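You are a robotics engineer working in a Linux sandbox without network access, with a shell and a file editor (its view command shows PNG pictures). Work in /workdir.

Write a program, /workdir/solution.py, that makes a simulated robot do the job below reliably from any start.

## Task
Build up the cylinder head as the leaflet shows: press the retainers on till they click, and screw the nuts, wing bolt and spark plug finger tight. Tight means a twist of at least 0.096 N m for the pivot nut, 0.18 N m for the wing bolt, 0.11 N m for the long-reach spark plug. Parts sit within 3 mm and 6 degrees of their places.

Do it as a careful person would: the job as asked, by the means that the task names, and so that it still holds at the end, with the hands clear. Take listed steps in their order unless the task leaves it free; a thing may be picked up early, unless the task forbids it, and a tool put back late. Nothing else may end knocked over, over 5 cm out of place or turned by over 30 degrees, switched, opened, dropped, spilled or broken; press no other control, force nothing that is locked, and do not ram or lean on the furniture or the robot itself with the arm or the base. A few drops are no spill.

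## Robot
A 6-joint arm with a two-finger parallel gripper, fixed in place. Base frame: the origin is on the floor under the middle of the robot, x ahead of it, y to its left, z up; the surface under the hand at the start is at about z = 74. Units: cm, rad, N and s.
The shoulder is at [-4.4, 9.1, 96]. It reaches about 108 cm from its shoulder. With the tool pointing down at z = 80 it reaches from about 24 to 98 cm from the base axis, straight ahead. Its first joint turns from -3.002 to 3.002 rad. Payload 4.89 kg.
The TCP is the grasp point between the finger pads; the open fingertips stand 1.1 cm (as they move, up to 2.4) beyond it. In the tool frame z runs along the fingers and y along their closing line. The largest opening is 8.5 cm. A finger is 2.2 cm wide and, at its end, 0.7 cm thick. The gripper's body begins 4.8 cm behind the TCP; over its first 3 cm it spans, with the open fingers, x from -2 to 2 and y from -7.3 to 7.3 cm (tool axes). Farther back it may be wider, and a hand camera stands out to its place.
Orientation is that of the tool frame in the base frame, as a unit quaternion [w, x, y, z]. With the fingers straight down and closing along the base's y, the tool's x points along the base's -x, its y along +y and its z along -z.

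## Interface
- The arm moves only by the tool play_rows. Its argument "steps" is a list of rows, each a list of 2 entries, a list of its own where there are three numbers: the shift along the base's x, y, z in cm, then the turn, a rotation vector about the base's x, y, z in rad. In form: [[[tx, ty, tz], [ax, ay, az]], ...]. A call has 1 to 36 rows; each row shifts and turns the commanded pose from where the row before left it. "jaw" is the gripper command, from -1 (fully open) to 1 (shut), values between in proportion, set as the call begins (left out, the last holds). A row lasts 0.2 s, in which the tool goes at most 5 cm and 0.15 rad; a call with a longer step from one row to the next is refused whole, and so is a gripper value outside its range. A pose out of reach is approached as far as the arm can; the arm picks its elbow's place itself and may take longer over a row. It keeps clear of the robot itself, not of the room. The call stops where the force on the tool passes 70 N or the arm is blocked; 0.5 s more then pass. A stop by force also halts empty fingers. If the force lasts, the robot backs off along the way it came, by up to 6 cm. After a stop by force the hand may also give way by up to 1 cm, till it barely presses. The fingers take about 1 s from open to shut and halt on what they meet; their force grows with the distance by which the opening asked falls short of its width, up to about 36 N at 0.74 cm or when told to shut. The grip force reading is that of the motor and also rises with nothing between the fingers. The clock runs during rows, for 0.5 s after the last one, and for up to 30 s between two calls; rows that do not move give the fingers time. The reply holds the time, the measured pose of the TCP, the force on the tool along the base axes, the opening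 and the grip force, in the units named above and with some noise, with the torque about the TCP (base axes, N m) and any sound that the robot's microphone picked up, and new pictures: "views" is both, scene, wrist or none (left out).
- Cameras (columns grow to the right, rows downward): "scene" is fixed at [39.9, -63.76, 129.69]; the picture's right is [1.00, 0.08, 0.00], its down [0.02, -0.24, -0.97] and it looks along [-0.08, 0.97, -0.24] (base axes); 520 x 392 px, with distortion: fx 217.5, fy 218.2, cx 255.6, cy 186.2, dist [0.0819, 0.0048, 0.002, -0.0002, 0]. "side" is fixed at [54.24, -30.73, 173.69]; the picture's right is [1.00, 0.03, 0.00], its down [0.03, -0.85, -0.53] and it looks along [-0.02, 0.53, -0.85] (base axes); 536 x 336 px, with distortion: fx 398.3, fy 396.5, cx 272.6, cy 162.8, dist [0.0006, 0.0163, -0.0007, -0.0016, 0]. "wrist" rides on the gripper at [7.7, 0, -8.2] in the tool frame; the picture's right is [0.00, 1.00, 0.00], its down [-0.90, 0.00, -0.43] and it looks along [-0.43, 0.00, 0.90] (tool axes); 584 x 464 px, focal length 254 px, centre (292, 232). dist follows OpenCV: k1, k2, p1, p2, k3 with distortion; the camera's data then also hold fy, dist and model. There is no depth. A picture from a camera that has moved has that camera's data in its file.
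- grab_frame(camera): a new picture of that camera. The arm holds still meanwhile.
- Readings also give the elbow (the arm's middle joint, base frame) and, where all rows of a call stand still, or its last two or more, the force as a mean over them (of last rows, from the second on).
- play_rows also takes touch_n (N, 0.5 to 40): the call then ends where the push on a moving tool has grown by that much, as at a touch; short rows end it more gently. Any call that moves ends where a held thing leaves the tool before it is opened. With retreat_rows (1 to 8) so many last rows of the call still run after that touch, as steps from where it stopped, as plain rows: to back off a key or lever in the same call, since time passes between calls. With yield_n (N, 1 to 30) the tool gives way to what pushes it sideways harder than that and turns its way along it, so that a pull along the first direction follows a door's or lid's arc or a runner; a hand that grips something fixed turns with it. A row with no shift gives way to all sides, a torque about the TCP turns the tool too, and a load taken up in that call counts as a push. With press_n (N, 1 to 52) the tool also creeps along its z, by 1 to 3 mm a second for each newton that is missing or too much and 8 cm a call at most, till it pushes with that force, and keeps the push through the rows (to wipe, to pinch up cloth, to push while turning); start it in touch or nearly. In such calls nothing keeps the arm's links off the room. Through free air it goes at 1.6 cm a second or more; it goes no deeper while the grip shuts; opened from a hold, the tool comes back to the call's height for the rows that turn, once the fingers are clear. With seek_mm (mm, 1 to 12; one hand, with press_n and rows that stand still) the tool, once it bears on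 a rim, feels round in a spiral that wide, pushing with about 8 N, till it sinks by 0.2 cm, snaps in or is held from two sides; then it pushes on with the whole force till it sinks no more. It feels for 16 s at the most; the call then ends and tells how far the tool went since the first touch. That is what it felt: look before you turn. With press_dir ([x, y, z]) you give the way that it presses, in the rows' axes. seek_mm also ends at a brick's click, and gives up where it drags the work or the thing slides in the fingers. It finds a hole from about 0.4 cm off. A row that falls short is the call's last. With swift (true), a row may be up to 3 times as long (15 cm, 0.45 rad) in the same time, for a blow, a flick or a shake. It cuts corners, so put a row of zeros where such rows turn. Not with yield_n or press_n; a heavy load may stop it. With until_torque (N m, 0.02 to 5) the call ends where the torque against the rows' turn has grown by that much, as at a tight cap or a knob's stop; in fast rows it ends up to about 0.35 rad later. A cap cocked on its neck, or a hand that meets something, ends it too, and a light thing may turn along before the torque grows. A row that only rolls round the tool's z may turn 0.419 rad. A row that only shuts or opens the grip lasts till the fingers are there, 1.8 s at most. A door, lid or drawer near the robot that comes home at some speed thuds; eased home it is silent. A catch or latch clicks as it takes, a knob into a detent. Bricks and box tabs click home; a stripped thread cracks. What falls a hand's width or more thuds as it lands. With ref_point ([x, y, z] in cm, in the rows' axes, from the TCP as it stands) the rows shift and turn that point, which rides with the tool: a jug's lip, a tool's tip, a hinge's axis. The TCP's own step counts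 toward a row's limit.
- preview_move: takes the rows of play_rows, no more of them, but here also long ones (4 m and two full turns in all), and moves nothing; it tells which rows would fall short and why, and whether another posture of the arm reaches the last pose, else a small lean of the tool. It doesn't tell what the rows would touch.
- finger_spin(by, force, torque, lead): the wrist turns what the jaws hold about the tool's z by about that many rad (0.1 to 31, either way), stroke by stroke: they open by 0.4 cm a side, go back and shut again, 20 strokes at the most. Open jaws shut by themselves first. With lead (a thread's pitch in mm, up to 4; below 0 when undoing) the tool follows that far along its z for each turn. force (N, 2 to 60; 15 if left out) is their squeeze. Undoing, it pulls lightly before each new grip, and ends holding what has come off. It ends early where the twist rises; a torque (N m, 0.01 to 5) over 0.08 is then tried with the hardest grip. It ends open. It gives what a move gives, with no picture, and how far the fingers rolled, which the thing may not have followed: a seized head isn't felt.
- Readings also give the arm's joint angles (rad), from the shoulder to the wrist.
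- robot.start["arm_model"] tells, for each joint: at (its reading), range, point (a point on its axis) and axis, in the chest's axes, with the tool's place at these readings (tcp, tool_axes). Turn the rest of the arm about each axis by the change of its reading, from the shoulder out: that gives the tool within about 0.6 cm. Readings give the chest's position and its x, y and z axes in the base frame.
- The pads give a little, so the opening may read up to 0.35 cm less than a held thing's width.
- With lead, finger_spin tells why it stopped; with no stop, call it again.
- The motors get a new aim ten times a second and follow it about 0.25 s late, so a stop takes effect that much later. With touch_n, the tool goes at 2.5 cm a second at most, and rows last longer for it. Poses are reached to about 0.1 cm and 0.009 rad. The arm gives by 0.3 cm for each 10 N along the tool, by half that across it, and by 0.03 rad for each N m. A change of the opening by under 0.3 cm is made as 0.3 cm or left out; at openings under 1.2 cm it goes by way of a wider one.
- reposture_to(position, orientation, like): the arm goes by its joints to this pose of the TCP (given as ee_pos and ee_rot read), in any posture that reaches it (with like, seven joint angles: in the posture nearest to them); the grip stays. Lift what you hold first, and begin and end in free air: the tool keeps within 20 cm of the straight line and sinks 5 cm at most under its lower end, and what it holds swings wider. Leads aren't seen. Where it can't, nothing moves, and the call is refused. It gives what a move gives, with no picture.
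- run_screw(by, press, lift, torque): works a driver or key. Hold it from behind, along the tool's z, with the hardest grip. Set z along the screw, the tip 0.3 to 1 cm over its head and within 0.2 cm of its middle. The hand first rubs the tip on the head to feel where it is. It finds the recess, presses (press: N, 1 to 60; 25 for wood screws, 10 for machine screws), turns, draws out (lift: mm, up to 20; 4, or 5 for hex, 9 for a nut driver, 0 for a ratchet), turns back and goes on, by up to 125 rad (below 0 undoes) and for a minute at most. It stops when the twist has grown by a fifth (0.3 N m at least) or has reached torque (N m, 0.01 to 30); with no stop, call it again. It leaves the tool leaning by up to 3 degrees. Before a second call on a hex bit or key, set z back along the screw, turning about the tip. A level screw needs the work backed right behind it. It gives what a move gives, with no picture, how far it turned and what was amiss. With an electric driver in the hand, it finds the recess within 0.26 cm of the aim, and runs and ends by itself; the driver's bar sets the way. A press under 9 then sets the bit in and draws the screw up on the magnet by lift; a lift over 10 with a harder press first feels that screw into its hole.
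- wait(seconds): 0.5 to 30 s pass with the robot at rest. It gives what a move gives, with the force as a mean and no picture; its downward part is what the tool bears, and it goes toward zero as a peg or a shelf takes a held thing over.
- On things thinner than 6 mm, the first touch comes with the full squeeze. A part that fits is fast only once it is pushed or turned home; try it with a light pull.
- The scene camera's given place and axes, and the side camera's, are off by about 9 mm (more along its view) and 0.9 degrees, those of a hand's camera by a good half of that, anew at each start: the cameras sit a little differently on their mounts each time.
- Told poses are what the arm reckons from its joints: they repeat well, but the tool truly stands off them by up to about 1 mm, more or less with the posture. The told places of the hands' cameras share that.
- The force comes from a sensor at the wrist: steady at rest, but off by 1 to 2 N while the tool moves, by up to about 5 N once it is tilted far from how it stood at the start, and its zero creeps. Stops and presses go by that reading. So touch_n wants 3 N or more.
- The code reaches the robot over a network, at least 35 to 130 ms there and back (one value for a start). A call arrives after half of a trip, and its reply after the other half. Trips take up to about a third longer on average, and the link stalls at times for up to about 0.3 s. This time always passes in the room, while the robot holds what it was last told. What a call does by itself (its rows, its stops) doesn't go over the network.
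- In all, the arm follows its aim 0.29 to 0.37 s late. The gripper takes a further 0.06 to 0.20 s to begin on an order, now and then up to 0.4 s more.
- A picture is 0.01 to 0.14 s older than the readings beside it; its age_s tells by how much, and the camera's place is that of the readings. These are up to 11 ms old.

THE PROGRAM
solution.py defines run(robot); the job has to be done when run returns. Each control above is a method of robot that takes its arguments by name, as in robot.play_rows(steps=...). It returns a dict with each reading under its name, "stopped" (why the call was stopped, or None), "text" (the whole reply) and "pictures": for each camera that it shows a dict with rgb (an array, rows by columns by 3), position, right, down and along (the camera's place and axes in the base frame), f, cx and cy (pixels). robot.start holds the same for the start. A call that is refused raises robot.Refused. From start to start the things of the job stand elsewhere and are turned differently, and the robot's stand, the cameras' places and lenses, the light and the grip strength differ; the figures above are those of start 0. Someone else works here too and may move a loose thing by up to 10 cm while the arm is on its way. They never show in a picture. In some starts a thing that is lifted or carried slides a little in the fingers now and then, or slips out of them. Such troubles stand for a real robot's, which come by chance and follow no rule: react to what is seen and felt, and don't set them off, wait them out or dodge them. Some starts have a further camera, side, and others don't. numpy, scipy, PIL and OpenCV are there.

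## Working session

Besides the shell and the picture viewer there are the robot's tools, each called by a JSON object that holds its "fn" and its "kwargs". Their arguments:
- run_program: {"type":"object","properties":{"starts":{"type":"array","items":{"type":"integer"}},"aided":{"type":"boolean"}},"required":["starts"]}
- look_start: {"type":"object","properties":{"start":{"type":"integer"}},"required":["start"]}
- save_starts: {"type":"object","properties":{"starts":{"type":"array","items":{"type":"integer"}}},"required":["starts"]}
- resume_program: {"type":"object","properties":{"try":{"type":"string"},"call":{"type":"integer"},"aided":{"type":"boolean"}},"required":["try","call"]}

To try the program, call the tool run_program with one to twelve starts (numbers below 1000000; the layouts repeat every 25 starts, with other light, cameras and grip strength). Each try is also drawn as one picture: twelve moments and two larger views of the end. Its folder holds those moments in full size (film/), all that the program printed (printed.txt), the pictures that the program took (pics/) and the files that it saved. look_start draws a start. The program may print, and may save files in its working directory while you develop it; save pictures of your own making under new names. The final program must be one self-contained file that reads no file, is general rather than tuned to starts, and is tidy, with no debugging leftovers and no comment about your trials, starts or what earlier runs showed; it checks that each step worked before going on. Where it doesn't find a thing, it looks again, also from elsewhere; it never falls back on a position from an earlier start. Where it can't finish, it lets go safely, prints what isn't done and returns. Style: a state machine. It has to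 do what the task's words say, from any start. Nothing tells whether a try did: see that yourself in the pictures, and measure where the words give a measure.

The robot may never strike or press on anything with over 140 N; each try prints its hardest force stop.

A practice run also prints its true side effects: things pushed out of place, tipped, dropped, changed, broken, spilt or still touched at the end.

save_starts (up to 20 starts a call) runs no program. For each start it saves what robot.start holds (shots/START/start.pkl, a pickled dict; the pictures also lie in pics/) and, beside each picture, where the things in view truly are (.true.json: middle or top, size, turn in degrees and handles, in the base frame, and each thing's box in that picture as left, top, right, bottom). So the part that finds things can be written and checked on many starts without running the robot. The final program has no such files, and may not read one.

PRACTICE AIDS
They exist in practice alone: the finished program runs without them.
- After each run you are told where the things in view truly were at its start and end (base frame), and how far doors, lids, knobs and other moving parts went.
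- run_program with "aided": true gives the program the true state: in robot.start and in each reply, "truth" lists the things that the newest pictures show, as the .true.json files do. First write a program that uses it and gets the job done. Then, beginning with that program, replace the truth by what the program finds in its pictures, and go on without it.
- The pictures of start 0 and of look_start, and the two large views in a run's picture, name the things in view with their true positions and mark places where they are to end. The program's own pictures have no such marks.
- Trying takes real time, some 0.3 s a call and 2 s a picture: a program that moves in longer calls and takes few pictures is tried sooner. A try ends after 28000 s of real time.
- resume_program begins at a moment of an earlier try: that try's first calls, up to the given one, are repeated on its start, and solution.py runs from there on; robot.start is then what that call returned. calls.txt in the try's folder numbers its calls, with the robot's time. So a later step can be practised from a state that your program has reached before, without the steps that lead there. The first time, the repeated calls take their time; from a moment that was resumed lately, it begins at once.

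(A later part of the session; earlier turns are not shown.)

```bash
cd /workdir; cat src/60_job*
```

```text
# ---------------------------------------------------------------------------------------------
# The job
# ---------------------------------------------------------------------------------------------

TABLE_GUESS = 74.0
ANY_WAY = 15 * DEG
STROKE_END = 2.7
# Where a part is tried, along the fingers' closing line and across it, till it finds its way in.
PROBES = [(0, 0), (0, 0.16), (0, -0.16), (0.14, 0), (-0.14, 0), (0, 0.33), (0, -0.33),
          (0.16, 0.2), (-0.16, -0.2), (0.16, -0.2), (-0.16, 0.2), (0, 0.5), (0, -0.5)]
MOST_SETBACKS = 16


class Step:
    """A part and its place on the head. Its foot clears everything at 'clear', has to find its way
    in at 'entry', comes to rest at 'rests' (or up to 'slack' higher) and is home at 'ends'."""

    def __init__(self, kind, at, clear, entry, rests, slack, ends, period=ANY_WAY):
        self.kind, self.at, self.period = kind, at, period
        self.clear, self.entry, self.rests, self.slack, self.ends = clear, entry, rests, slack, ends


STEPS = (
    [Step("spring", (VALVE_X, y), STUD_TOP, 13.5, 10.03, 2.0, 10.03) for y in SIDES]
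    + [Step("retainer", (VALVE_X, y), STUD_TOP, 13.5, 12.2, 0.7, 12.13) for y in SIDES]
    + [Step("rod", (SOCKET_X, y), STUD_TOP, 10.6, 3.45, 3.0, 3.45) for y in SIDES]
    + [Step("rocker", (0, y), STUD_TOP, STUD_TOP, 13.6, 1.2, 13.6, FULL) for y in SIDES]
    + [Step("nut", (0, y), STUD_TOP, STUD_TOP, 15.65, 0.5, 15.0) for y in SIDES]
    + [Step("gasket", (0, 0), 16.3, 11.0, 10.9, 0.5, 10.03, np.pi),
       Step("cover", (0, 0), 16.3, 10.9, 10.3, 0.28, 10.3, np.pi),
       Step("bolt", (0, 0), 18.4, 18.4, 11.4, 0.4, 10.75),
       Step("plug", PLUG_HOLE, 8.5, 8.5, 7.15, 0.6, 6.55)])
LARGE = ("head", "rack", "cover", "gasket")


class Wrench:
    """How the fingers turn a threaded part: their tips' height over the table, the part's width
    there, their opening between strokes, the turn of a stroke, the most strokes, the twist to end
    at, the turn after which they fit the part again, their tilt, and how far they follow the part
    down per stroke."""

    def __init__(self, tips, width, opening, stroke, strokes, twist, period=ANY_WAY, tilt=0.0, sink=0.0):
        self.tips, self.width, self.opening = tips, width, opening
        self.stroke, self.strokes, self.twist = stroke, strokes, twist
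        self.period, self.tilt, self.sink = period, tilt, sink


# The plug is run down by its insulator and tightened by its hexagon, which is close to the cover.
WRENCHES = {
    "nut": [Wrench(15.3, 1.7, 2.8, 300 * DEG, 13, 0.22, 60 * DEG)],
    "bolt": [Wrench(19.62, 0.4, 4.6, 180 * DEG, 19, 0.34, np.pi, sink=0.06)],
    "plug": [Wrench(12.75, 1.1, 2.1, 305 * DEG, 7, 0.07),
             Wrench(9.5, 2.1, 3.2, 56 * DEG, 6, 0.25, tilt=12 * DEG)],
}

# Where the camera looks down from, in the head's frame, and how the hand is turned there.
SURVEY_HEIGHT = 30.0
INSPECTION_HEIGHT = 26.0
ALL_ROUND = (-135, -45, 45, 135)
SURVEY_SPOTS = ([(x, y, 0) for x, row in ((-25, (15, -15, -40)), (-5, (-40, -15, 15)), (12, (15, -15, -40)))
                 for y in row]
                + [(10, -50, 90), (10, -28, 90), (10, -8, 90), (10, 18, -90),
                   (-15, 18, -90), (-15, -8, -90), (-15, -28, -90), (-15, -48, 90)])
HEAD_SPOTS = [(-14, -2, 0), (0, 14, -90), (13, 3, -135), (13, -7, 135), (0, -19, 90)]
OUTER_SPOTS = [(-45, 25, 0), (-45, -15, 0), (-45, -55, 0), (-10, -68, 45), (-10, 42, -45)]
WORK_AREA = ((-3, -15, 0), 52)


class State(enum.Enum):
    ORIENT = enum.auto()
    SURVEY = enum.auto()
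    CHOOSE = enum.auto()
    SEARCH = enum.auto()
    EXAMINE = enum.auto()
    LOOK = enum.auto()
    FETCH = enum.auto()
    PUT = enum.auto()
    FASTEN = enum.auto()
    CHECK = enum.auto()
    RECOVER = enum.auto()
    SET_DOWN = enum.auto()
    FINISH = enum.auto()
    DONE = enum.auto()


class Job:
    """The state machine. Each state is the method of its name, and gives the next state."""

    def __init__(self, robot):
        self.arm = Arm(robot)
        self.bench = Bench(TABLE_GUESS)
        self.planner = Planner(self.arm, self.bench)
        self.eyes = Eyes(self.arm, self.bench)
        self.steps = list(STEPS)
        self.views, self.bench_record, self.head_record = [], [], []
        self.part = self.grasp = self.place = self.held = self.lost = None
        self.fast = False
        self.setback, self.setbacks, self.fumbles = None, 0, 0
        self.resume = State.ORIENT

    def run(self):
        state = State.ORIENT
        while state is not State.DONE:
            try:
                state = getattr(self, state.name.lower())()
            except Setback as setback:
                self.setback, self.setbacks = setback, self.setbacks + 1
                state = State.RECOVER if self.setbacks < MOST_SETBACKS + 3 else State.FINISH

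    # ----- Moving and looking -----

    def travel(self, goal, opening=MAX_OPENING):
        self.arm.play(self.planner.route(goal, opening), rest=1, jaw=self.arm.jaw(opening))

    def carry(self, goal):
        load = apply(self.held, self.part.points())
        self.arm.play(self.planner.route(goal, self.arm.width, [self.part], load), rest=1)

    def look_from(self, pose, opening=MAX_OPENING):
        self.travel(pose, opening)
        return self.eyes.snap()

    def look_from_all(self, poses):
        """Views from those of the poses that there is a way to."""
        views = []
        for pose in poses:
            with contextlib.suppress(NoWay):
                views.append(self.look_from(pose))
        if not views:
            raise Setback("there is no room to look from")
        return views

    def over(self, part):
        """The point from where the camera sees a part well."""
        return np.r_[part.middle[:2], part.top + 15 + 0.8 * part.shape.radius]

    def tour(self, origin, spots):
        """Views from over those of the spots that the camera can get to."""
        yaw = azimuth(origin[:3, 0])
        return self.look_from_all(
            self.planner.viewpoint(apply(origin, (x, y, SURVEY_HEIGHT)), yaw + turn * DEG) for x, y, turn in spots)

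    def look_round(self, point, rolls):
        """Views with the hand straight over a point and the camera on several sides of it."""
        straight = self.arm.kinematics.solve([frame(hand(0), point)])[2][0]
        rolls = sorted(rolls, reverse=self.arm.roll > 0)
        return self.look_from_all(frame(hand(straight - roll * DEG), point) for roll in rolls)

    def record(self, views):
        """The views, each with the things as they stand in it."""
        stock = [Thing(thing.kind, thing.pose) for thing in self.bench.things]
        return [(view, stock) for view in views]

    def missing(self):
        """The kinds of the things that the job needs and whose places are not known."""
        needed = collections.Counter([step.kind for step in STEPS] + ["head", "rack"])
        return list((needed - collections.Counter(thing.kind for thing in self.bench.things)).elements())

    def take_stock(self, kinds, views, centre, half, fallen=True):
        """Adds to the bench those things of the kinds that the views show."""
        bench, eyes = self.bench, self.eyes
        eyes.find([kind for kind in kinds if kind in LARGE], views, centre, half, 0.35, fallen)
        if bench.all("gasket") and not bench.all("stand"):
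            bench.things.append(Thing("stand", shifted(bench.all("gasket")[0].pose, -STAND_HEIGHT * UP)))
        for kind in SHAFTS:
            for place in self.rack_holes(kind):
                if kind in kinds and kind in self.missing():
                    eyes.find_at(Thing(kind, place.pose), views)
        small = [kind for kind in self.missing() if kind in kinds and kind not in LARGE]
        eyes.find(small, views, centre, half, 0.18, fallen)

    def feel_table(self):
        """Touches the table lightly, as pictures leave its height open by a centimetre or so.
        Two spots have to agree, for something may have been put down on one of them."""
        rises = []
        for spot in self.planner.free_spots(2.0, self.arm.pose[:3, 3]):
            touching = frame(hand(azimuth(spot)), spot + fingertip(1.0) * UP)
            self.travel(shifted(touching, 7 * UP), 1.0)
            if self.arm.feel(shifted(touching, (min(rises, default=2.2) + 0.8) * UP), 0.4):
                self.arm.slide(APPROACH * UP)
                continue
            if self.arm.feel(shifted(touching, -3 * UP)):
                rises.append(self.arm.pose[2, 3] - touching[2, 3])
            self.arm.slide(APPROACH * UP)
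            lowest = sorted(rises)[:2]
            if len(lowest) == 2 and lowest[1] - lowest[0] < 0.2:
                self.eyes.raise_bench(np.mean(lowest))
                return
        raise Setback("the table is not where the pictures show it")

    # ----- Places -----

    def seat(self):
        """The place of the present step's part."""
        step = self.steps[0]
        pose = self.bench.head.pose @ level(*step.at, step.rests)
        if step.kind == "bolt":
            pose[:2, 3] = apply(self.bench.all("cover")[0].pose, (0, 0, 8))[:2]
        return Place("seat", pose, step.period, step.clear - step.rests, step.entry - step.rests, step.slack)

    def rack_holes(self, kind):
        """The rack's free holes for a part of that kind."""
        foot = 1.1 if kind == "plug" else 0.0
        poses = [rack.pose @ level(*at, foot) for rack in self.bench.all("rack") for at in RACK_HOLES.get(kind, ())]
        return [Place("rack", pose, ANY_WAY, 3 - foot, 3 - foot, 0.8) for pose in poses
                if all(gap(pose, other.pose) > 0.6 or not other.upright for other in self.bench.all(kind))]

    def plan(self):
        """Chooses a grasp, and where to bring the part with it: to its seat if that can be done,
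        else into the rack or to a spot on the table from where it can."""
        planner, part = self.planner, self.part
        goals = [self.seat()] + ([] if part.upright else self.rack_holes(part.kind))
        found = planner.choose(part, planner.easy_grasps(part), goals)
        for least in (LEAST_ROOM, BRUSHING):
            grasps = [] if found else planner.grasps(part, False, least)
            found = (found or planner.choose_rest(part, grasps, goals)
                     or planner.choose(part, planner.grasps(part, True, least), goals)
                     or planner.choose_rest(part, grasps, goals, righting=False))
        if found is None:
            raise Setback(f"the {NAMES[part.kind]} cannot be taken where it is")
        self.grasp, self.place = found

    # ----- States -----

    def orient(self):
        """Looks over the bench from high up till it has found the head and the leaflet behind it."""
        arm, bench, eyes = self.arm, self.bench, self.eyes
        first, height = azimuth(arm.pose[:3, 3]), max(arm.pose[2, 3], TABLE_GUESS + 38)
        further = sorted(np.arange(-60, 61, 30) * DEG, key=lambda bearing: abs(bearing - first))
        self.views = [eyes.snap()]
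        for bearing in [first] + further[1:]:
            side = -DEG if bearing > 0 else DEG
            self.views += [self.look_from(frame(hand(bearing + side * yaw),
                                                radius * heading(bearing + side * aside) + height * UP))
                           for radius, aside, yaw in ((55, 0, 0), (70, 10, 60))]
            bench.things = []
            bench.table = calibrate(eyes.camera, self.views) or TABLE_GUESS
            if (eyes.find(["head"], self.views, 65 * heading(bearing), 50, 0.4)
                    and eyes.find(["leaflet"], self.views, bench.head.middle, 60, 0.7)):
                head, leaflet = bench.things
                head.pose = max((head.pose @ level(0, 0, 0, k * np.pi / 2) for k in range(4)),
                                key=lambda pose: pose[:3, 0] @ leaflet.pose[:3, 0])
                return State.SURVEY
        raise Setback("the cylinder head was not found")

    def survey(self):
        """Looks at the whole work area, learns how the camera sits, and finds all things."""
        bench, eyes = self.bench, self.eyes
        head, leaflet = bench.things
        views = self.tour(head.pose, SURVEY_SPOTS)
        close = self.look_round(apply(head.pose, (0, 0, STUD_TOP + 6)), ALL_ROUND)
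        table = calibrate(eyes.camera, self.views + views + close) or bench.table
        leaflet.pose, bench.table = shifted(leaflet.pose, (table - bench.table) * UP), table
        eyes.settle(leaflet, eyes.best_views(leaflet, self.views + views), 1.0)
        self.views, bench.things = [], [leaflet]
        self.take_stock(self.missing(), views + close, apply(head.pose, WORK_AREA[0]), WORK_AREA[1], False)
        if not bench.all("head"):
            raise Setback("the cylinder head was not found")
        eyes.settle(bench.head, close, 0.1)
        bench.outline_area()
        self.feel_table()
        self.bench_record = self.record(views)
        self.head_record = self.record(self.look_round(apply(head.pose, INSPECTION_HEIGHT * UP), ALL_ROUND))
        self.resume, self.setbacks = State.CHOOSE, 0
        return State.SEARCH if self.missing() else State.CHOOSE

    def choose(self):
        """Takes the nearest part for the leaflet's next step."""
        self.resume = State.CHOOSE
        if not self.steps or self.setbacks >= MOST_SETBACKS:
            return State.FINISH
        parts = self.bench.loose(self.steps[0].kind)
        if not parts or self.lost is not None:
            return State.SEARCH
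        if self.part not in parts:
            self.part = min(parts, key=lambda part: gap(part.pose, self.bench.head.pose))
        return State.LOOK

    def search(self):
        """Looks over the work area for what is missing. A lost part may lie on anything, so for it
        earlier pictures are taken again to see what has changed."""
        bench, eyes, kind = self.bench, self.eyes, self.steps[0].kind
        centre, half = apply(bench.head.pose, WORK_AREA[0]), WORK_AREA[1]
        spot, self.resume = self.lost, State.CHOOSE
        if spot is None:
            spots = SURVEY_SPOTS + HEAD_SPOTS + OUTER_SPOTS * (self.setbacks > 1)
            views = self.tour(bench.head.pose @ level(*(3 * heading(2.4 * self.setbacks))), spots)
            half += 18 * (self.setbacks > 1)
        else:
            record = self.bench_record + self.head_record
            views = self.look_from_all(before.tool for before, _ in record
                                       if self.planner.clearance([before.tool], MAX_OPENING)[0] > 1)
        eyes.review(views)
        known, self.lost = bench.all(kind), None
        if spot is not None:
            self.take_stock([other for other in self.missing() if other != kind], views, centre, half)
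            changes = [Change(*min(record, key=lambda entry: abs(entry[0].tool - view.tool).sum()), view, bench)
                       for view in views]
            eyes.find_askew(kind, changes, spot)
        self.take_stock(self.missing(), views, centre, half)
        found = [thing for thing in bench.all(kind) if thing not in known]
        if found:
            self.part = found[0]
            return State.EXAMINE
        if spot is None and not bench.loose(kind):
            raise Setback(f"the {NAMES[kind]} was not found")
        return State.CHOOSE if spot is None else State.SEARCH

    def examine(self):
        """Looks at a part from all round to see how it lies."""
        part, point = self.part, self.part.middle
        self.resume = State.CHOOSE
        if part.upright and part.kind in SHAFTS and not part.askew:
            return State.LOOK
        yaws = azimuth(point) + np.array(sorted(ALL_ROUND, reverse=self.arm.roll < 0)) * DEG
        views = self.look_from_all(self.planner.viewpoint(self.over(part) - 7 * heading(yaw), yaw) for yaw in yaws)
        if self.eyes.identify(part, views) < 0.28:
            self.bench.mirages.append(point)
            return self.lose(point)
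        self.views = views
        return State.FETCH

    def lose(self, point):
        """Gives up the part's place. Till it is found the hand keeps well above the head, where it may lie."""
        bench, part = self.bench, self.part
        bench.things.remove(part)
        if np.hypot(*(point - bench.head.middle)[:2]) < 12 + part.shape.radius:
            cover = Shape([prism(oblong(6, 6.5), 0, STUD_TOP + 1.3 * part.shape.radius)])
            bench.unseen = [Thing("unseen", bench.head.pose, cover)]
        self.setback, self.setbacks = Setback(f"the {NAMES[part.kind]} is lost"), self.setbacks + 1
        self.part, self.held, self.lost = None, None, point
        return State.SEARCH if self.setbacks < MOST_SETBACKS else State.FINISH

    def look(self):
        """Looks from above whether the part is still where it was."""
        part = self.part
        yaw, aside = azimuth(part.middle), 12 if part.upright and part.kind in SHAFTS else 0
        self.views = [self.look_from(self.planner.viewpoint(self.over(part) - aside * heading(yaw), yaw))]
        return State.FETCH if self.eyes.confirm(part, self.views) else self.lose(part.middle)

    def fetch(self):
        """Looks at the part from close by till the hand stands right for it, grips it and lifts it."""
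        arm, part, self.resume = self.arm, self.part, State.EXAMINE
        self.bench.unseen = []
        for looks in itertools.count():
            self.plan()
            ready = shifted(self.grasp.pose, APPROACH * UP)
            if looks == 3 or looks and len(line(arm.pose, ready, 0.7)) <= 2:
                break
            self.views.append(self.look_from(ready, self.grasp.opening))
            if not self.eyes.confirm(part, self.views):
                raise Setback(f"the {NAMES[part.kind]} is not as it seemed")
        grasp = self.grasp
        self.travel(ready, grasp.opening)
        if arm.feel(shifted(grasp.pose, UP), 0.4) or arm.feel(grasp.pose, 0.15):
            if arm.pose[2, 3] > grasp.pose[2, 3] + 0.25:
                raise Setback(f"the fingers met something beside the {NAMES[part.kind]}")
            arm.slide(0.12 * UP)
        arm.set_jaws(0)
        if not max(0.2, grasp.hold.width - 0.4) < arm.width < grasp.hold.width + 0.3:
            raise Setback(f"the fingers did not close on the {NAMES[part.kind]}")
        self.held, self.fumbles = grasp.centred(inverse(arm.pose) @ part.pose), 0
        if arm.slide(4 * UP, 0.5, touch_n=15):
            self.held = None
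            raise Setback(f"the {NAMES[part.kind]} is caught")
        return State.PUT if self.planner.placements(part, grasp, self.held, self.place, 0.0) else State.SET_DOWN

    def put(self):
        """Carries the part over its place, lowers it in, and lets go unless it is to be turned."""
        arm, part, place = self.arm, self.part, self.place
        pose = self.planner.placements(part, self.grasp, self.held, place, -np.inf)[0]
        self.carry(shifted(pose, (place.clear + HOVER) * UP) @ inverse(self.held))
        arm.sounds = []
        self.insert(pose)
        part.pose = shifted(pose, -LET_GO * UP) if place.name == "table" else pose
        if place.name == "seat" and part.kind in ("nut", "plug") and self.grasp.hold.fits == "upright":
            self.start_thread()
        self.held, self.setback, part.askew = None, None, False
        arm.set_jaws(self.grasp.release)
        arm.slide(-RETREAT * arm.pose[:3, 2], 0.7)
        self.setbacks += place.name == "table"
        if self.setbacks >= MOST_SETBACKS:
            return State.FINISH
        return {"seat": State.FASTEN, "rack": State.LOOK, "table": State.EXAMINE}[place.name]

    def insert(self, pose):
        """Lowers the held part to the pose; where it meets a rim, tries again a little aside."""
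        arm, height = self.arm, self.place.entry
        self.held = self.eyes.in_hand(self.part, self.held, self.grasp.hold, isinstance(self.setback, Missed))
        axes = rot(azimuth(arm.pose[:3, 1]) * UP)
        for along, across in PROBES:
            tool = shifted(pose, axes @ (along, across, 0)) @ inverse(self.held)
            if not any(arm.feel(shifted(tool, (height + rise) * UP), rise / 2 + 0.05) for rise in (0.7, 0.3)):
                arm.feel(shifted(tool, -0.6 * UP), force=TOUCH if self.place.name == "table" else FIRM_TOUCH)
            if arm.width < 0.15:
                raise Slip("the part slipped out of the fingers")
            height = (arm.pose @ self.held)[2, 3] - pose[2, 3]
            if height < self.place.slack:
                return
            arm.slide(0.9 * UP, 0.3)
        raise Missed(f"the {NAMES[self.part.kind]} did not go into its place")

    def start_thread(self):
        """Turns the held part back and then on, under a light push, till a pull no longer lifts it."""
        arm = self.arm
        for _ in range(3):
            yaw = azimuth(arm.pose[:3, 0])
            for end in (-STROKE_END, STROKE_END):
                arm.turn(end - arm.roll, arm.pose[:3, 3], 0.3, press_n=TOUCH)
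            self.part.pose = self.part.pose @ level(0, 0, 0, azimuth(arm.pose[:3, 0]) - yaw)
            if arm.feel(shifted(arm.pose, 0.9 * UP)):
                return
            arm.feel(shifted(arm.pose, -1.4 * UP))
        raise Missed(f"the {NAMES[self.part.kind]} does not take its thread")

    def fasten(self):
        """Presses a retainer home, or screws a threaded part down."""
        self.resume, self.fast = State.CHECK, False
        if self.part.kind == "retainer":
            self.fast = self.press()
        elif self.part.kind in WRENCHES:
            for wrench in WRENCHES[self.part.kind]:
                tight = self.screw(wrench)
            self.fast = tight
        else:
            self.fast = True
        return State.CHECK

    def press(self):
        """Pushes the retainer down its stem with the fingertips. Tells whether it clicked."""
        arm = self.arm
        top = self.part.pose[:3, 3] + 1.07 * UP
        touching = frame(hand(tilt_and_yaw(arm.pose)[1]), top + fingertip(1.1) * UP)
        arm.set_jaws(1.1)
        arm.go(shifted(touching, 1.2 * UP))
        unloaded = arm.force[2]
        arm.feel(shifted(touching, -0.5 * UP))
        while (not arm.heard("snap") and abs(arm.force[2] - unloaded) < 52
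               and arm.pose[2, 3] > touching[2, 3] - 0.8):
            arm.slide(-0.25 * UP, 0.13, rest=2)
        arm.slide(6 * UP, 0.7)
        return arm.heard("snap")

    def wrench_pose(self, wrench):
        """The tool pose at which a stroke begins."""
        pose = self.part.pose
        tips = np.r_[pose[:2, 3], self.bench.table + wrench.tips]
        if wrench.tilt:
            rotation = hand(azimuth(self.bench.head.pose[:3, 1]) + wrench.stroke / 2, -wrench.tilt)
            return frame(rotation, tips + 0.55 * UP - 1.9 * rotation[:, 2])
        origin = tips + fingertip(2.0) * UP
        yaws = azimuth(pose[:3, 0]) + np.arange(0, FULL, wrench.period)
        poses = [frame(hand(yaw), origin) for yaw in yaws]
        rolls = self.arm.kinematics.solve(poses)[2]
        return poses[np.argmin(abs(rolls - (STROKE_END - wrench.stroke)) + 9 * (abs(rolls) > STROKE_END))]

    def screw(self, wrench):
        """Turns the part in strokes. Tells whether it took the wrench's twist."""
        arm, name = self.arm, NAMES[self.part.kind]
        last = self.wrench_pose(wrench)
        rise = max(0, self.part.pose[2, 3] - self.bench.table - self.steps[0].ends) if wrench.sink else 0
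        start = shifted(last, rise * UP)
        self.travel(shifted(start, 6 * UP), wrench.opening)
        if arm.feel(shifted(start, UP), 0.3) or arm.feel(start, 0.2):
            raise Setback(f"the fingers did not get round the {name}")
        unloaded = arm.twist(4)
        tight = False
        for _ in range(wrench.strokes):
            arm.set_jaws(0)
            if arm.width < 0.6 * wrench.width:
                raise Setback(f"the {name} is not on its thread")
            tight = self.wind(wrench, wrench.stroke if wrench.tilt else STROKE_END - arm.roll, unloaded)
            arm.set_jaws(wrench.opening)
            if tight:
                break
            rise = max(0, rise - wrench.sink)
            start = shifted(last, rise * UP)
            arm.turn(-wrench.stroke, self.pivot(wrench), 0.14 if wrench.tilt else 0.4)
            arm.go(start if wrench.tilt else frame(hand(tilt_and_yaw(arm.pose)[1]), start[:3, 3]))
        arm.slide(6 * UP, 0.8)
        return tight

    def pivot(self, wrench):
        return self.part.pose[:3, 3] if wrench.tilt else self.arm.pose[:3, 3]

    def wind(self, wrench, angle, unloaded):
        """One stroke: quickly till the part resists, then bit by bit. Tells whether it is tight."""
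        arm, end, careful, twist = self.arm, self.arm.roll + angle, 0, 0.0
        while end - arm.roll > 0.08:
            if not careful:
                step = 0.05 if wrench.tilt else 0.3
                careful = 6 * arm.turn(end - arm.roll, self.pivot(wrench), step, until_torque=0.06)
                continue
            arm.turn(0.035 if twist > wrench.twist / 2 else 0.06, self.pivot(wrench), 0.1)
            before, twist = twist, arm.torque - unloaded
            if min(before, twist) > wrench.twist:
                return True
            careful -= twist < 0.05
        return False

    def check(self):
        """Looks whether the part sits where it should."""
        part, step, name = self.part, self.steps[0], NAMES[self.part.kind]
        goal = shifted(part.pose, (self.bench.table + step.ends - part.pose[2, 3]) * UP)
        point = np.r_[part.middle[:2], self.bench.table + INSPECTION_HEIGHT]
        views = self.look_round(point, (-90, 0) if part.kind == "plug" else ALL_ROUND)
        turns = (0, *TWINS.get(part.kind, ())) if part.kind in (*WRENCHES, "rocker") else (0,)
        starts = [goal @ level(0, 0, rise, turn * DEG) for turn in turns for rise in (0, 0.6)]
        if self.eyes.inspect(part, views, starts) < {"rod": 0.15, "plug": 0.25}.get(part.kind, 0.35):
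            return self.lose(part.middle)
        offset = part.middle - apply(goal, part.shape.middle)
        turn = rotvec(part.pose[:3, :3] @ goal[:3, :3].T) * [1, 1, part.kind not in WRENCHES]
        in_line = np.hypot(*offset[:2]) < 0.3 and np.linalg.norm(turn) < min(3 + self.setbacks, 5) * DEG
        if in_line and part.kind in (*WRENCHES, "retainer") and not (self.fast and offset[2] < 0.4):
            part.pose, self.resume = shifted(part.pose, -offset * [1, 1, 0]), State.FASTEN
            raise Setback(f"the {name} is not fast")
        if not in_line or offset[2] > (0.9 if part.kind == "rod" else 0.3):
            self.resume = State.CHOOSE
            raise Setback(f"the {name} does not sit right")
        if part.kind != "cover":
            part.pose = goal
        part.fitted, self.setbacks, self.bench.mirages = True, 0, []
        self.head_record = self.record(views)
        self.steps.pop(0)
        return State.CHOOSE

    def recover(self):
        """Gets the hand clear after a setback, and takes the step up again."""
        arm = self.arm
        if self.held is None:
            if self.resume is State.EXAMINE and self.grasp:
                self.part.failed_grasps.append(self.grasp.pose)
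            arm.set_jaws(max(arm.opening, arm.width + 0.8))
            arm.go(self.planner.way_out(APPROACH), 0.7)
            return self.resume if self.setbacks < MOST_SETBACKS else State.FINISH
        pose = arm.pose @ self.held
        if isinstance(self.setback, Slip):
            self.held = None
            if self.place.name == "seat" and gap(pose, self.place.pose) < 1.2:
                self.part.pose, self.fast, self.resume = self.place.pose, False, State.CHECK
            else:
                self.resume = self.lose(apply(pose, self.part.shape.middle))
            return State.RECOVER
        rise = self.place.pose[2, 3] + self.place.clear + HOVER - pose[2, 3]
        arm.go(self.planner.way_out(max(2.0, rise)), 0.5)
        self.fumbles += 1
        return State.PUT if self.fumbles == 1 and self.setbacks < MOST_SETBACKS else State.SET_DOWN

    def set_down(self):
        """Chooses a place for a held part that is to be taken afresh, if need be the one it came from."""
        part, planner = self.part, self.planner
        part.pose = self.arm.pose @ self.held
        former = Place("table", shifted(self.grasp.pose @ self.held, LET_GO * UP), FULL, 2.0, 0.6, 1.0)
        places = itertools.chain(self.rack_holes(part.kind), planner.rests(part), planner.rests(part, False))
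        self.place = next((place for place in places if planner.fits(part, self.grasp, self.held, place)), former)
        return State.PUT

    def finish(self):
        """Lowers and lets go of a part that is still held, takes the hand clear, and tells what is not done."""
        arm = self.arm
        if self.steps:
            print(f"Not done, as {self.setback}:", ", ".join(NAMES[step.kind] for step in self.steps))
        if self.held is not None:
            with contextlib.suppress(Setback):
                arm.feel(shifted(arm.pose, (self.bench.table - arm.pose[2, 3]) * UP), 0.3)
            with contextlib.suppress(Setback):
                arm.set_jaws(self.grasp.release)
        with contextlib.suppress(Setback):
            arm.go(self.planner.way_out(max(0, self.bench.table + 34 - arm.pose[2, 3])), 2.0)
        return State.DONE


def run(robot):
    Job(robot).run()
```

```bash
cd /workdir; cat src/10_geometry.py src/20_arm.py
```

```text
"""Builds up a cylinder head as its leaflet shows, guided by the wrist camera and by touch.

Lengths are in cm and angles in rad. A pose is a 4 x 4 matrix in the robot's base frame.
"""
import collections
import contextlib
import copy
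import enum
import functools
import itertools

import cv2
import numpy as np
from scipy import fft
from scipy.ndimage import distance_transform_edt, maximum_filter1d
from scipy.optimize import least_squares
from scipy.spatial.transform import Rotation

# ---------------------------------------------------------------------------------------------
# Poses
# ---------------------------------------------------------------------------------------------

DEG = np.pi / 180
FULL = 2 * np.pi
UP = np.array([0.0, 0.0, 1.0])


def frame(rotation=None, origin=(0, 0, 0)):
    pose = np.eye(4)
    if rotation is not None:
        pose[:3, :3] = rotation
    pose[:3, 3] = origin
    return pose


def rot(vector):
    return cv2.Rodrigues(np.asarray(vector, float))[0]


def rotvec(rotation):
    return Rotation.from_matrix(rotation).as_rotvec()


def level(x, y, z, yaw=0.0):
    """An upright pose."""
    return frame(rot(yaw * UP), (x, y, z))


def shifted(pose, shift):
    return frame(pose[:3, :3], pose[:3, 3] + shift)


def turned(pose, vector, pivot):
    """The pose turned by a rotation vector about a point."""
    rotation = rot(vector)
    return frame(rotation @ pose[:3, :3], pivot + rotation @ (pose[:3, 3] - pivot))


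def inverse(pose):
    return frame(pose[:3, :3].T, -pose[:3, :3].T @ pose[:3, 3])


def apply(pose, points):
    return np.asarray(points, float) @ pose[:3, :3].T + pose[:3, 3]


def apply_each(poses, points):
    return points @ poses[:, :3, :3].transpose(0, 2, 1) + poses[:, None, :3, 3]


def unit(vectors):
    return vectors / np.maximum(np.linalg.norm(vectors, axis=-1, keepdims=True), 1e-9)


def wrap(angle):
    return (angle + np.pi) % (2 * np.pi) - np.pi


def azimuth(vector):
    return np.arctan2(vector[1], vector[0])


def heading(angle):
    return np.array([np.cos(angle), np.sin(angle), 0.0])


def swing(source, target):
    """The smallest rotation vector that takes one unit vector to another."""
    axis = np.cross(source, target)
    return unit(axis) * np.arctan2(np.linalg.norm(axis), np.dot(source, target))


def gap(a, b):
    """The level distance between two poses."""
    return np.hypot(*(a[:2, 3] - b[:2, 3]))


def hand(yaw, lean=0.0, roll=0.0):
    """A tool orientation: fingers down and closing along y, then leant about the closing line
    (camera upward if positive), rolled across it and turned about the vertical."""
    return rot(yaw * UP) @ rot([roll, 0, 0]) @ rot([0, lean, 0]) @ np.diag([-1.0, 1.0, -1.0])


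def tilt_and_yaw(pose):
    tilt = swing(-UP, pose[:3, 2])
    return tilt, azimuth(-(rot(-tilt) @ pose[:3, 0]))


def line(a, b, step, angle=0.1):
    """Poses from a (left out) to b along a straight line, for small changes of orientation."""
    shift, turn = b[:3, 3] - a[:3, 3], rotvec(b[:3, :3] @ a[:3, :3].T)
    count = int(max(1, np.ceil(np.linalg.norm(shift) / step), np.ceil(np.linalg.norm(turn) / angle)))
    return [frame(rot(turn * s) @ a[:3, :3], a[:3, 3] + shift * s)
            for s in np.arange(1, count + 1) / count]


class Setback(Exception):
    """A step did not go as planned; the job tries again from a safe state."""


class NoWay(Setback):
    """The arm cannot get to a pose without touching something."""


class Missed(Setback):
    """The held part did not find its way in."""


class Slip(Setback):
    """The held part left the fingers."""


# ---------------------------------------------------------------------------------------------
# The arm
# ---------------------------------------------------------------------------------------------

MAX_OPENING = 8.5
PAD_HALF_WIDTH = 1.1
PAD_THICKNESS = 0.7
ROLL_LIMIT = 2.88
TOUCH = 4.0
FIRM_TOUCH = 9.0
CAMERA_PLACE = np.array([7.7, 0.0, -8.2])
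STILL = [[0.0, 0.0, 0.0], [0.0, 0.0, 0.0]]


def fingertip(opening):
    """How far the fingertips stand beyond the TCP."""
    return np.interp(opening, [0, 1, 2, 3, 4, 5, 7, 8.5],
                     [2.41, 2.45, 2.44, 2.36, 2.25, 2.10, 1.63, 1.10])


@functools.lru_cache(32)
def hand_balls(opening):
    """Balls (x, y, z, radius) in the tool frame that cover the fingers, the gripper and its camera."""
    tip, half = fingertip(opening), opening / 2
    finger = []
    for back, thickness in ((0, 0.7), (0.7, 1.1), (1.5, 1.1), (2.3, 1.2), (3.1, 1.3), (3.9, 1.7)):
        finger += [(x, half + y, tip - back, 0.0)
                   for x in np.linspace(-PAD_HALF_WIDTH, PAD_HALF_WIDTH, 5) for y in (0, thickness)]
    share = opening / MAX_OPENING
    outer = np.linspace((half + 2.5, tip - 5.1), (5.5 + 0.9 * share, -6.8 - 1.5 * share), 6)
    inner = np.linspace((0.9, half + 0.9, tip - 4.6), (1.35, 1.3, -8.2), 5)
    finger += [(x, y, z, 0.85) for y, z in outer for x in (-0.7, 0.7)]
    finger += [(side * x, y, z, 0.8) for x, y, z in inner for side in (-1, 1)]
    body = ([(0, y, -7.0, 2.3) for y in (-3.6, -1.8, 0, 1.8, 3.6)]
            + [(0, 0, z, 4.45) for z in np.arange(-9.5, -20, -2.0)]
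            + [(-3.3, y, z, 2.05) for y in (-1.8, 0, 1.8) for z in (-9.8, -11.5)]
            + [(0, y, z, 2.2) for y in (-3.8, 3.8) for z in (-13, -15.2)]
            + [(0, 0, z, 5.2) for z in (-21, -24, -27)]
            + [(8.5, 0, -9.7, 3.2), (5.5, 0, -11, 2.4)])
    return np.vstack([finger, np.multiply(finger, [1, -1, 1, 1]), body])


class Kinematics:
    """Closed-form joint angles of the arm in the posture that it starts in."""

    def __init__(self, start):
        model = start["arm_model"]
        origin, axes = np.array(start["chest position"]), np.array(start["chest axes"])
        points = origin + np.array(model["point"]) @ axes
        joint_axes = np.array(model["axis"]) @ axes
        side = joint_axes[1]

        def span(a, b):
            return np.linalg.norm(np.cross(points[a] - points[b], side))

        self.base = points[0]
        self.upper, self.fore = span(3, 1), span(4, 3)
        self.fore_offset = (points[4] - points[0]) @ side
        self.offset = (points[6] - points[0]) @ side
        self.wrist = (points[5] - points[6]) @ joint_axes[5]
        self.tool = (origin + np.array(model["tcp"]) @ axes - points[5]) @ joint_axes[6]

    def solve(self, poses):
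        """For each pose: is it well within reach, the first and last joint, and balls on the arm."""
        poses = np.asarray(poses).reshape(-1, 4, 4)
        across, along = poses[:, :3, 0], poses[:, :3, 2]
        centre = poses[:, :3, 3] - self.tool * along - self.base
        radius = np.maximum(np.hypot(centre[:, 0], centre[:, 1]), self.offset)
        first = np.arctan2(centre[:, 1], centre[:, 0]) - np.arcsin(self.offset / radius)
        out = np.stack([np.cos(first), np.sin(first), 0 * first], 1)
        side = np.cross(UP, out)
        link = unit(np.cross(side, along))
        wrist = centre + self.wrist * link
        forward, height = (wrist * out).sum(1), wrist[:, 2]
        reach = np.hypot(forward, height)
        last = np.arctan2((np.cross(link, across) * along).sum(1), (link * across).sum(1))
        fine = ((reach < self.upper + self.fore - 0.6) & (reach > 19) & (forward > 10)
                & (abs(last) < ROLL_LIMIT) & (abs((side * along).sum(1)) < 0.9))
        cosine = (self.upper ** 2 + reach ** 2 - self.fore ** 2) / (2 * self.upper * reach)
        lift = (np.arctan2(forward, height) - np.arccos(np.clip(cosine, -1, 1)))[:, None]
        elbow = self.upper * (np.sin(lift) * out + np.cos(lift) * UP) + self.fore_offset * side
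        fore_end = wrist + (self.fore_offset - self.offset) * side
        centres = [wrist, wrist + 2.5 * link, (wrist + centre) / 2, centre - 2.5 * link,
                   (wrist + fore_end) / 2, fore_end - 2 * side]
        centres += [fore_end + share * (elbow - fore_end) for share in (0, 0.15, 0.3, 0.5)]
        return fine, first, last, np.stack(centres, 1) + self.base


class Arm:
    """Plays poses as rows and keeps the newest readings."""

    def __init__(self, robot):
        self.robot = robot
        self.kinematics = Kinematics(robot.start)
        self.sounds = []
        self.read(robot.start)
        self.opening = self.width

    def read(self, reply):
        w, x, y, z = reply["ee_rot"]
        self.reply = reply
        self.pose = frame(Rotation.from_quat([x, y, z, w]).as_matrix(), reply["ee_pos"])
        self.width, self.roll = reply["width"], reply["joint angles"][-1]
        self.torque = reply["torque"][2]
        self.force = np.array(reply.get("mean force", reply["wrist_force"]))
        self.sounds += [text for text in reply.get("text", "").splitlines() if text.startswith("heard")]

    def heard(self, sound):
        return any(sound in text for text in self.sounds)

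    def call(self, rows, **options):
        """One call of play_rows. Tells whether it stopped early."""
        try:
            self.read(self.robot.play_rows(steps=rows, **options))
        except self.robot.Refused as refusal:
            raise Setback(f"a move was refused: {refusal}") from refusal
        stopped = self.reply["stopped"] or ""
        if "left the tool" in stopped:
            raise Slip("the part slipped out of the fingers")
        if "out of reach" in self.reply["text"]:
            raise Setback("a pose was out of reach")
        return bool(stopped)

    def play(self, poses, rest=0, **options):
        """Goes through the poses, one to a row. Tells whether a touch or a twist ended the move."""
        rows, aim = [], self.pose
        for pose in poses:
            shift = np.round(pose[:3, 3] - aim[:3, 3], 2)
            turn = np.round(rotvec(pose[:3, :3] @ aim[:3, :3].T), 4)
            aim = frame(rot(turn) @ aim[:3, :3], aim[:3, 3] + shift)
            rows.append([shift.tolist(), turn.tolist()])
        rows += [STILL] * rest
        for first in range(0, len(rows), 36):
            if self.call(rows[first:first + 36], **options):
                if "touch_n" not in options and "until_torque" not in options:
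                    raise Setback("the arm was stopped on its way")
                return True
        return False

    def go(self, pose, step=1.0, **options):
        return self.play(line(self.pose, pose, step), **options)

    def slide(self, shift, step=1.0, **options):
        return self.go(shifted(self.pose, shift), step, **options)

    def feel(self, pose, step=0.12, force=TOUCH):
        """Creeps toward a pose. Tells whether it touched something on the way."""
        return self.go(pose, step, touch_n=force)

    def turn(self, angle, pivot, step, **options):
        """Turns the tool clockwise about a vertical axis."""
        angles = np.linspace(0, angle, int(abs(angle) / step) + 2)[1:]
        return self.play([turned(self.pose, -part * UP, pivot) for part in angles], **options)

    def rest(self, rows=3, **options):
        self.call([STILL] * rows, **options)

    def jaw(self, opening):
        """The gripper command for an opening."""
        self.opening = float(np.clip(opening, 0, MAX_OPENING))
        return 1 - 2 * self.opening / MAX_OPENING

    def set_jaws(self, opening):
        """Opens or shuts the fingers and waits till they stand still."""
        self.rest(1, jaw=self.jaw(opening))
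        for _ in range(4):
            before = self.width
            if abs(before - self.opening) < 0.12:
                return
            self.rest(1)
            if abs(self.width - before) < 0.06:
                return

    def twist(self, readings):
        """The torque about the vertical, at rest."""
        values = []
        for _ in range(readings):
            self.rest(1)
            values.append(self.torque)
        return np.mean(values)

    def picture(self):
        self.rest(1, views="wrist")
        return self.reply["pictures"]["wrist"]
```

```bash
cd /workdir; cat src/30_bench.py
```

```text
# ---------------------------------------------------------------------------------------------
# Shapes
# ---------------------------------------------------------------------------------------------


class Solid:
    """A convex body between two level outlines. The camera looks for its edges unless it is
    'plain'; a 'mark' is only a line on another body."""

    def __init__(self, bottom, top, z0, z1, role="body"):
        self.low = np.c_[bottom, np.full(len(bottom), z0)]
        self.high = np.c_[top, np.full(len(top), z1)]
        self.role = role
        self.round = False

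    def moved(self, pose):
        self.low, self.high = apply(pose, self.low), apply(pose, self.high)
        return self

    def faces(self):
        """The normals of the sides, the bottom and the top, and a point on each."""
        sides = unit(np.cross(np.roll(self.low, -1, 0) - self.low, self.high - self.low))
        up = unit(np.cross(self.low, np.roll(self.low, -1, 0)).sum(0))
        return np.vstack([sides, -up, up]), np.vstack([self.low, self.low[0], self.high[0]])

    def points(self):
        """Points all over the sides."""
        rings = np.linspace(self.low, self.high, int(np.linalg.norm(self.high[0] - self.low[0]) / 1.5) + 2)
        if self.round:
            return rings[:, ::4].reshape(-1, 3)
        return np.vstack([np.linspace(a, b, int(np.linalg.norm(b - a) / 2.5) + 1, endpoint=False)
                          for ring in rings for a, b in zip(ring, np.roll(ring, -1, 0))])

    def edges(self, spacing):
        """Rows of a point on an edge, the edge's direction and the normals of its two faces."""
        *sides, down, up = self.faces()[0]
        lines = []
        for k, side in enumerate(sides):
            following = (k + 1) % len(sides)
            lines.append((self.high[k], self.high[following], side, up))
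            if self.role == "body":
                lines.append((self.low[k], self.low[following], side, down))
                lines.append((self.low[k], self.high[k], sides[k - 1], side))
        rows = []
        for a, b, first, second in lines:
            count = int(np.linalg.norm(b - a) / spacing + 0.7)
            rows += [(a + (b - a) * (k + 0.5) / count, unit(b - a), first, second) for k in range(count)]
        return rows


def polygon(width, sides):
    """The outline of a regular polygon, by its width across the flats."""
    angles = (np.arange(sides) + 0.5) * 2 * np.pi / sides
    return width / 2 / np.cos(np.pi / sides) * np.c_[np.cos(angles), np.sin(angles)]


def oblong(half_x, half_y, corner=0.0):
    """The outline of a rectangle with rounded corners."""
    steps = np.linspace(0, np.pi / 2, 4) if corner else [0.0]
    return np.array([np.array([sx * (half_x - corner), sy * (half_y - corner)])
                     + corner * heading(k * np.pi / 2 + step)[:2]
                     for k, (sx, sy) in enumerate([(1, 1), (-1, 1), (-1, -1), (1, -1)]) for step in steps])


def prism(outline, z0, z1, at=(0, 0), role="body"):
    outline = np.add(outline, at)
    return Solid(outline, outline, z0, z1, role)


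def drum(width, z0, z1, at=(0, 0), top=None, role="body"):
    sides = 20 if width > 1 else 16
    solid = Solid(polygon(width, sides) + at, polygon(top or width, sides) + at, z0, z1, role)
    solid.round = True
    return solid


def mark(outline, z, at=(0, 0)):
    return prism(outline, z - 0.01, z, at, "mark")


def hole(width, z, at=(0, 0)):
    return mark(polygon(width, 12 if width > 0.7 else 8), z, at)


class Shape:
    """Solids joined to one thing, with points along the edges that a camera can see of it."""

    def __init__(self, solids, spacing=0.25, margin=0.0):
        self.margin = margin
        self.bodies = [solid for solid in solids if solid.role != "mark"]
        faces = [solid.faces() for solid in self.bodies]
        self.normals = np.vstack([normals for normals, _ in faces])
        self.offsets = np.concatenate([(normals * points).sum(1) for normals, points in faces])
        self.firsts = np.cumsum([0] + [len(normals) for normals, _ in faces[:-1]])
        self.corners = [np.vstack([solid.low, solid.high]) for solid in self.bodies]
        low = np.array([corners.min(0) for corners in self.corners])
        high = np.array([corners.max(0) for corners in self.corners])
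        self.centres, self.halves = (low + high) / 2, (high - low) / 2
        self.round = np.array([solid.round for solid in self.bodies])
        self.middle = (low.min(0) + high.max(0)) / 2
        self.radius = np.linalg.norm(np.vstack(self.corners) - self.middle, axis=1).max()
        edges, marks = [np.array([row for solid in solids if solid.role == role
                                  for row in solid.edges(spacing)]).reshape(-1, 4, 3)
                        for role in ("body", "mark")]
        point, _, first, second = edges.transpose(1, 0, 2)
        buried = sum(self.contains(point + 0.02 * way) for way in (first + second, first - second, second - first))
        self.edges = np.vstack([edges[buried % 2 == 0], marks])
        self.on_body = np.arange(len(self.edges)) < len(self.edges) - len(marks)

    def contains(self, points):
        heights = points @ self.normals.T - self.offsets
        return (np.maximum.reduceat(heights, self.firsts, 1) < 0).any(1)

    def hides(self, points, eye):
        """Whether the shape stands between each point and the eye."""
        near = points @ self.normals.T - self.offsets + 0.02
        far = eye @ self.normals.T - self.offsets + 0.02
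        share = near / np.where(near == far, 1e-9, near - far)
        enter = np.where(near > 0, np.where(far > 0, 2, share), 0)
        leave = np.where(far > 0, share, 1)
        return (np.maximum.reduceat(enter, self.firsts, 1) < np.minimum.reduceat(leave, self.firsts, 1)).any(1)

    def outline(self, eye):
        """Which edge points show from the eye: creases, and the contours of round faces."""
        point, _, first, second = self.edges.transpose(1, 0, 2)
        a, b = ((eye - point) * first).sum(1) > 0, ((eye - point) * second).sum(1) > 0
        shown = np.flatnonzero(np.where((first * second).sum(1) > 0.8, a != b, a | b))
        return shown[~self.hides(point[shown], eye)]

    def distance(self, points):
        """How far each point is from the boxes and drums round the bodies; negative inside."""
        offset = np.abs(points[..., None, :] - self.centres)
        excess = offset - self.halves
        radial = np.hypot(offset[..., 0], offset[..., 1]) - self.halves[:, 0]
        excess[..., 0] = np.where(self.round, radial, excess[..., 0])
        excess[..., 1] = np.where(self.round, -99, excess[..., 1])
        each = np.linalg.norm(np.maximum(excess, 0), axis=-1) + np.minimum(excess.max(-1), 0)
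        return each.min(-1) - self.margin


# ---------------------------------------------------------------------------------------------
# What stands on the bench
# ---------------------------------------------------------------------------------------------

# The head's frame has its origin on the table under the centre post, x toward the valves and the
# plug hole toward -y. A part's frame has its origin at the end that goes on first and its z upward
# when fitted; a rocker's x points to its tapered end.
SIDES = (-2.6, 2.6)
VALVE_X, SOCKET_X = 2.6, -2.4
PLUG_HOLE = (0.0, -9.0)
STUD_TOP = 16.0
RACK_HOLES = {"rod": [(0, 7.45), (0, 2.95)], "bolt": [(0, -2.03)], "plug": [(0, -7.32)]}
STAND_HEIGHT = 1.4
LEAFLET_SLOPE = 54 * DEG
WING = np.array([(0.3, 8.2), (1.1, 8.2), (1.75, 8.95), (1.73, 9.72), (1.0, 9.76), (0.3, 9.05)])
STANDING = frame()
ON_EDGE = frame(rot([np.pi / 2, 0, 0]))
FLIPPED = frame(rot([np.pi, 0, 0]))

SHAPES = {
    "spring": Shape([drum(2.21, 0, 2.37), hole(1.68, 2.37)]),
    "retainer": Shape([drum(1.55, 0, 0.3), drum(2.31, 0.3, 1.07), hole(0.7, 1.07), hole(0.7, 0).moved(FLIPPED)]),
    "nut": Shape([prism(polygon(1.66, 6), 0.03, 1.14), hole(0.95, 1.2), hole(1.6, 1.2)]),
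    "rod": Shape([drum(0.55, 0.2, 10.25)], 0.32),
    "rocker": Shape([drum(1.87, 0.47, 1.33), drum(1.5, 0, 1.33, (-2.42, 0)), hole(0.97, 1.33),
                     prism([(-2.42, -0.74), (0, -0.74), (0, 0.74), (-2.42, 0.74)], 0.47, 1.33),
                     prism([(0, -0.85), (3.13, -0.41), (3.13, 0.41), (0, 0.85)], 0.47, 1.33),
                     prism(oblong(0.35, 0.3), 0, 0.47, (2.6, 0)),
                     hole(0.97, -0.47).moved(FLIPPED), hole(0.9, 0, (-2.42, 0)).moved(FLIPPED)]),
    "gasket": Shape([prism(oblong(0.35, 5.3), 0, 0.27, (x, 0), "plain") for x in (-5.03, 5.03)]
                    + [prism(oblong(4.9, 0.35), 0, 0.27, (0, y), "plain") for y in (-5.45, 5.45)]
                    + [mark(oblong(5.39, 5.8, 0.8), 0.28), mark(oblong(4.68, 5.09, 0.55), 0.28)], 0.45),
    "cover": Shape([Solid(oblong(5.36, 5.76, 0.7), oblong(4.74, 5.14, 0.7), 0, 6.5),
                    prism(oblong(1.68, 2.3, 0.6), 6.5, 8.07), hole(0.7, 8.07)], 0.35),
    "bolt": Shape([drum(0.58, 0, 7.75), drum(1.62, 7.75, 7.95), drum(1.06, 7.95, 9.0)]
                  + [prism(WING, -0.2, 0.2).moved(level(0, 0, 0, yaw) @ ON_EDGE) for yaw in (0, np.pi)]),
    "plug": Shape([drum(1.35, 0, 1.87), drum(1.92, 1.87, 2.95), prism(polygon(2.1, 6), 2.95, 4.02),
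                   drum(1.3, 4.02, 7.2, top=1.02), drum(0.45, 7.2, 8.1)]),
    "head": Shape([prism(oblong(7, 10), 0, 0.65, (0, -2.2)),
                   prism(oblong(5.2, 5.6, 1), 0.65, 9.4, role="plain"),
                   prism(oblong(5.38, 5.78), 9.4, 10.03), drum(1.78, 10.03, 12.03), hole(1.3, 12.03),
                   mark(oblong(4.62, 5.02, 0.5), 10.7), mark(oblong(4.42, 4.82, 0.3), 10.7),
                   prism(oblong(2, 2.65), 0.65, 4.4, (0, -7.65), "plain"),
                   prism(oblong(3.6, 3.4), 4.4, 7.7, (0, -8.4), "plain"),
                   prism(oblong(1.9, 2.9), 7.7, 8.47, (0, -7.9), "plain"), hole(1.5, 8.47, PLUG_HOLE),
                   prism(oblong(3.1, 1.5), 4.7, 9.3, (0, 6.5), "plain")]
                  + [drum(1.1, 0.65, 1.2, (x, y), role="plain") for x in (-6.1, 6.1) for y in (-11.15, 6.8)]
                  + [solid for y in SIDES for solid in (
                      drum(1.3, 10, 10.55, (SOCKET_X, y), role="plain"), hole(1.0, 10.6, (SOCKET_X, y)),
                      drum(1.4, 10, 13.6, (0, y), role="plain"), drum(0.78, 13.6, STUD_TOP, (0, y)),
                      drum(0.6, 10, 13.5, (VALVE_X, y), role="plain"))], 0.3),
    "rack": Shape([prism(oblong(1.67, 9.46), 0, 3), hole(0.72, 3, *RACK_HOLES["bolt"]),
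                   hole(1.5, 3, *RACK_HOLES["plug"])], 0.3),
    "stand": Shape([prism(oblong(6, 4.3), 0, STAND_HEIGHT, role="plain")]),
    "leaflet": Shape([prism(oblong(16.4, 21), -25, 0, (16.4, 0), "plain"),
                      mark(oblong(16.4, 21), 0.01, (16.4, 0))], 1.0, margin=0.5),
}
NAMES = {"spring": "valve spring", "retainer": "spring retainer", "rod": "push rod", "rocker": "rocker arm",
         "nut": "pivot nut", "gasket": "cover gasket", "cover": "rocker cover", "bolt": "wing bolt",
         "plug": "spark plug"}
SHAFTS = ("rod", "bolt", "plug")
REVERSIBLE = ("spring", "rod", "nut", "gasket")


def grounded(kind, rotation, lift=0.0):
    """The pose in which a part, turned so, just touches the ground."""
    return frame(rotation, (lift - (np.vstack(SHAPES[kind].corners) @ rotation[2]).min()) * UP)


def lying(kind, roll=0.0, lift=0.0):
    """A part's pose on its side, with its top end toward +x. The bolt rests on its collar."""
    pitch = 4.8 * DEG if kind == "bolt" else 0.0
    return grounded(kind, rot([0, np.pi / 2 - pitch, 0]) @ rot(roll * UP), lift)


def overturned(kind):
    return grounded(kind, FLIPPED[:3, :3])


class Thing:
    """Something on the bench. It is askew if it need not lie flat on the table."""

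    def __init__(self, kind, pose, shape=None, askew=False):
        self.kind, self.pose = kind, pose
        self.shape = shape or SHAPES[kind]
        self.fitted, self.askew = False, askew
        self.failed_grasps = []

    @property
    def middle(self):
        return apply(self.pose, self.shape.middle)

    @property
    def upright(self):
        return self.pose[2, 2] > 0.95

    @property
    def on_its_side(self):
        return abs(self.pose[2, 2]) < 0.7

    @property
    def upside_down(self):
        return self.pose[2, 2] <= -0.7

    @property
    def roll(self):
        """How a thing on its side is turned about its own axis."""
        return azimuth(self.pose[2, :2] * (-1, 1))

    @property
    def bottom(self):
        return apply(self.pose, np.vstack(self.shape.corners))[:, 2].min()

    @property
    def top(self):
        return apply(self.pose, np.vstack(self.shape.corners))[:, 2].max()

    def points(self):
        """Points all over the thing's bodies, in its own frame."""
        return np.vstack([solid.points() for solid in self.shape.bodies])

    def distance(self, points):
        return self.shape.distance(apply(inverse(self.pose), points))

    def hides(self, points, eye):
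        back = inverse(self.pose)
        return self.shape.hides(apply(back, points), apply(back, eye))


class Bench:
    """The table's height, the things found on it and the outline of the area that they cover."""

    def __init__(self, table):
        self.table = table
        self.things, self.unseen, self.mirages = [], [], []
        self.area = None

    def all(self, kind):
        return [thing for thing in self.things if thing.kind == kind]

    def loose(self, kind):
        return [thing for thing in self.all(kind) if not thing.fitted]

    @property
    def head(self):
        return self.all("head")[0]

    def outline_area(self):
        """Notes the area among the things, which is sure to be on the table."""
        spots = [thing.pose[:2, 3] for thing in self.things]
        self.area = cv2.convexHull(np.array(spots, np.float32))

    def room_round(self, thing, skip=()):
        """How near the thing comes to another one; negative if they overlap."""
        return self.distance(apply(thing.pose, thing.points()), [thing, *skip, *self.unseen]).min()

    def admits(self, thing):
        """Whether the thing can be where it seems to be. A shaft may stand in a hole, and other
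        parts may sit round the head's studs or in the gasket's stand."""
        if thing.kind in SHAFTS and thing.upright:
            return True
        hollow = self.all("stand") + self.unseen
        apart = self.distance(thing.middle + [0 * UP, 0.4 * UP], [thing, *self.all("head"), *hollow]).min()
        return (apart > 0.15 and self.room_round(thing, hollow) > -0.55 and thing.bottom > self.table - 0.4
                and all(np.linalg.norm(thing.middle - point) > 1.5 for point in self.mirages))

    def distance(self, points, skip=(), limit=9.0):
        """How far each point is from the nearest thing, up to a limit."""
        nearest = np.full(np.shape(points)[:-1], limit)
        for thing in self.things + self.unseen:
            if thing not in skip:
                close = np.linalg.norm(points - thing.middle, axis=-1) < thing.shape.radius + limit
                nearest[close] = np.minimum(nearest[close], thing.distance(points[close]))
        return nearest
```

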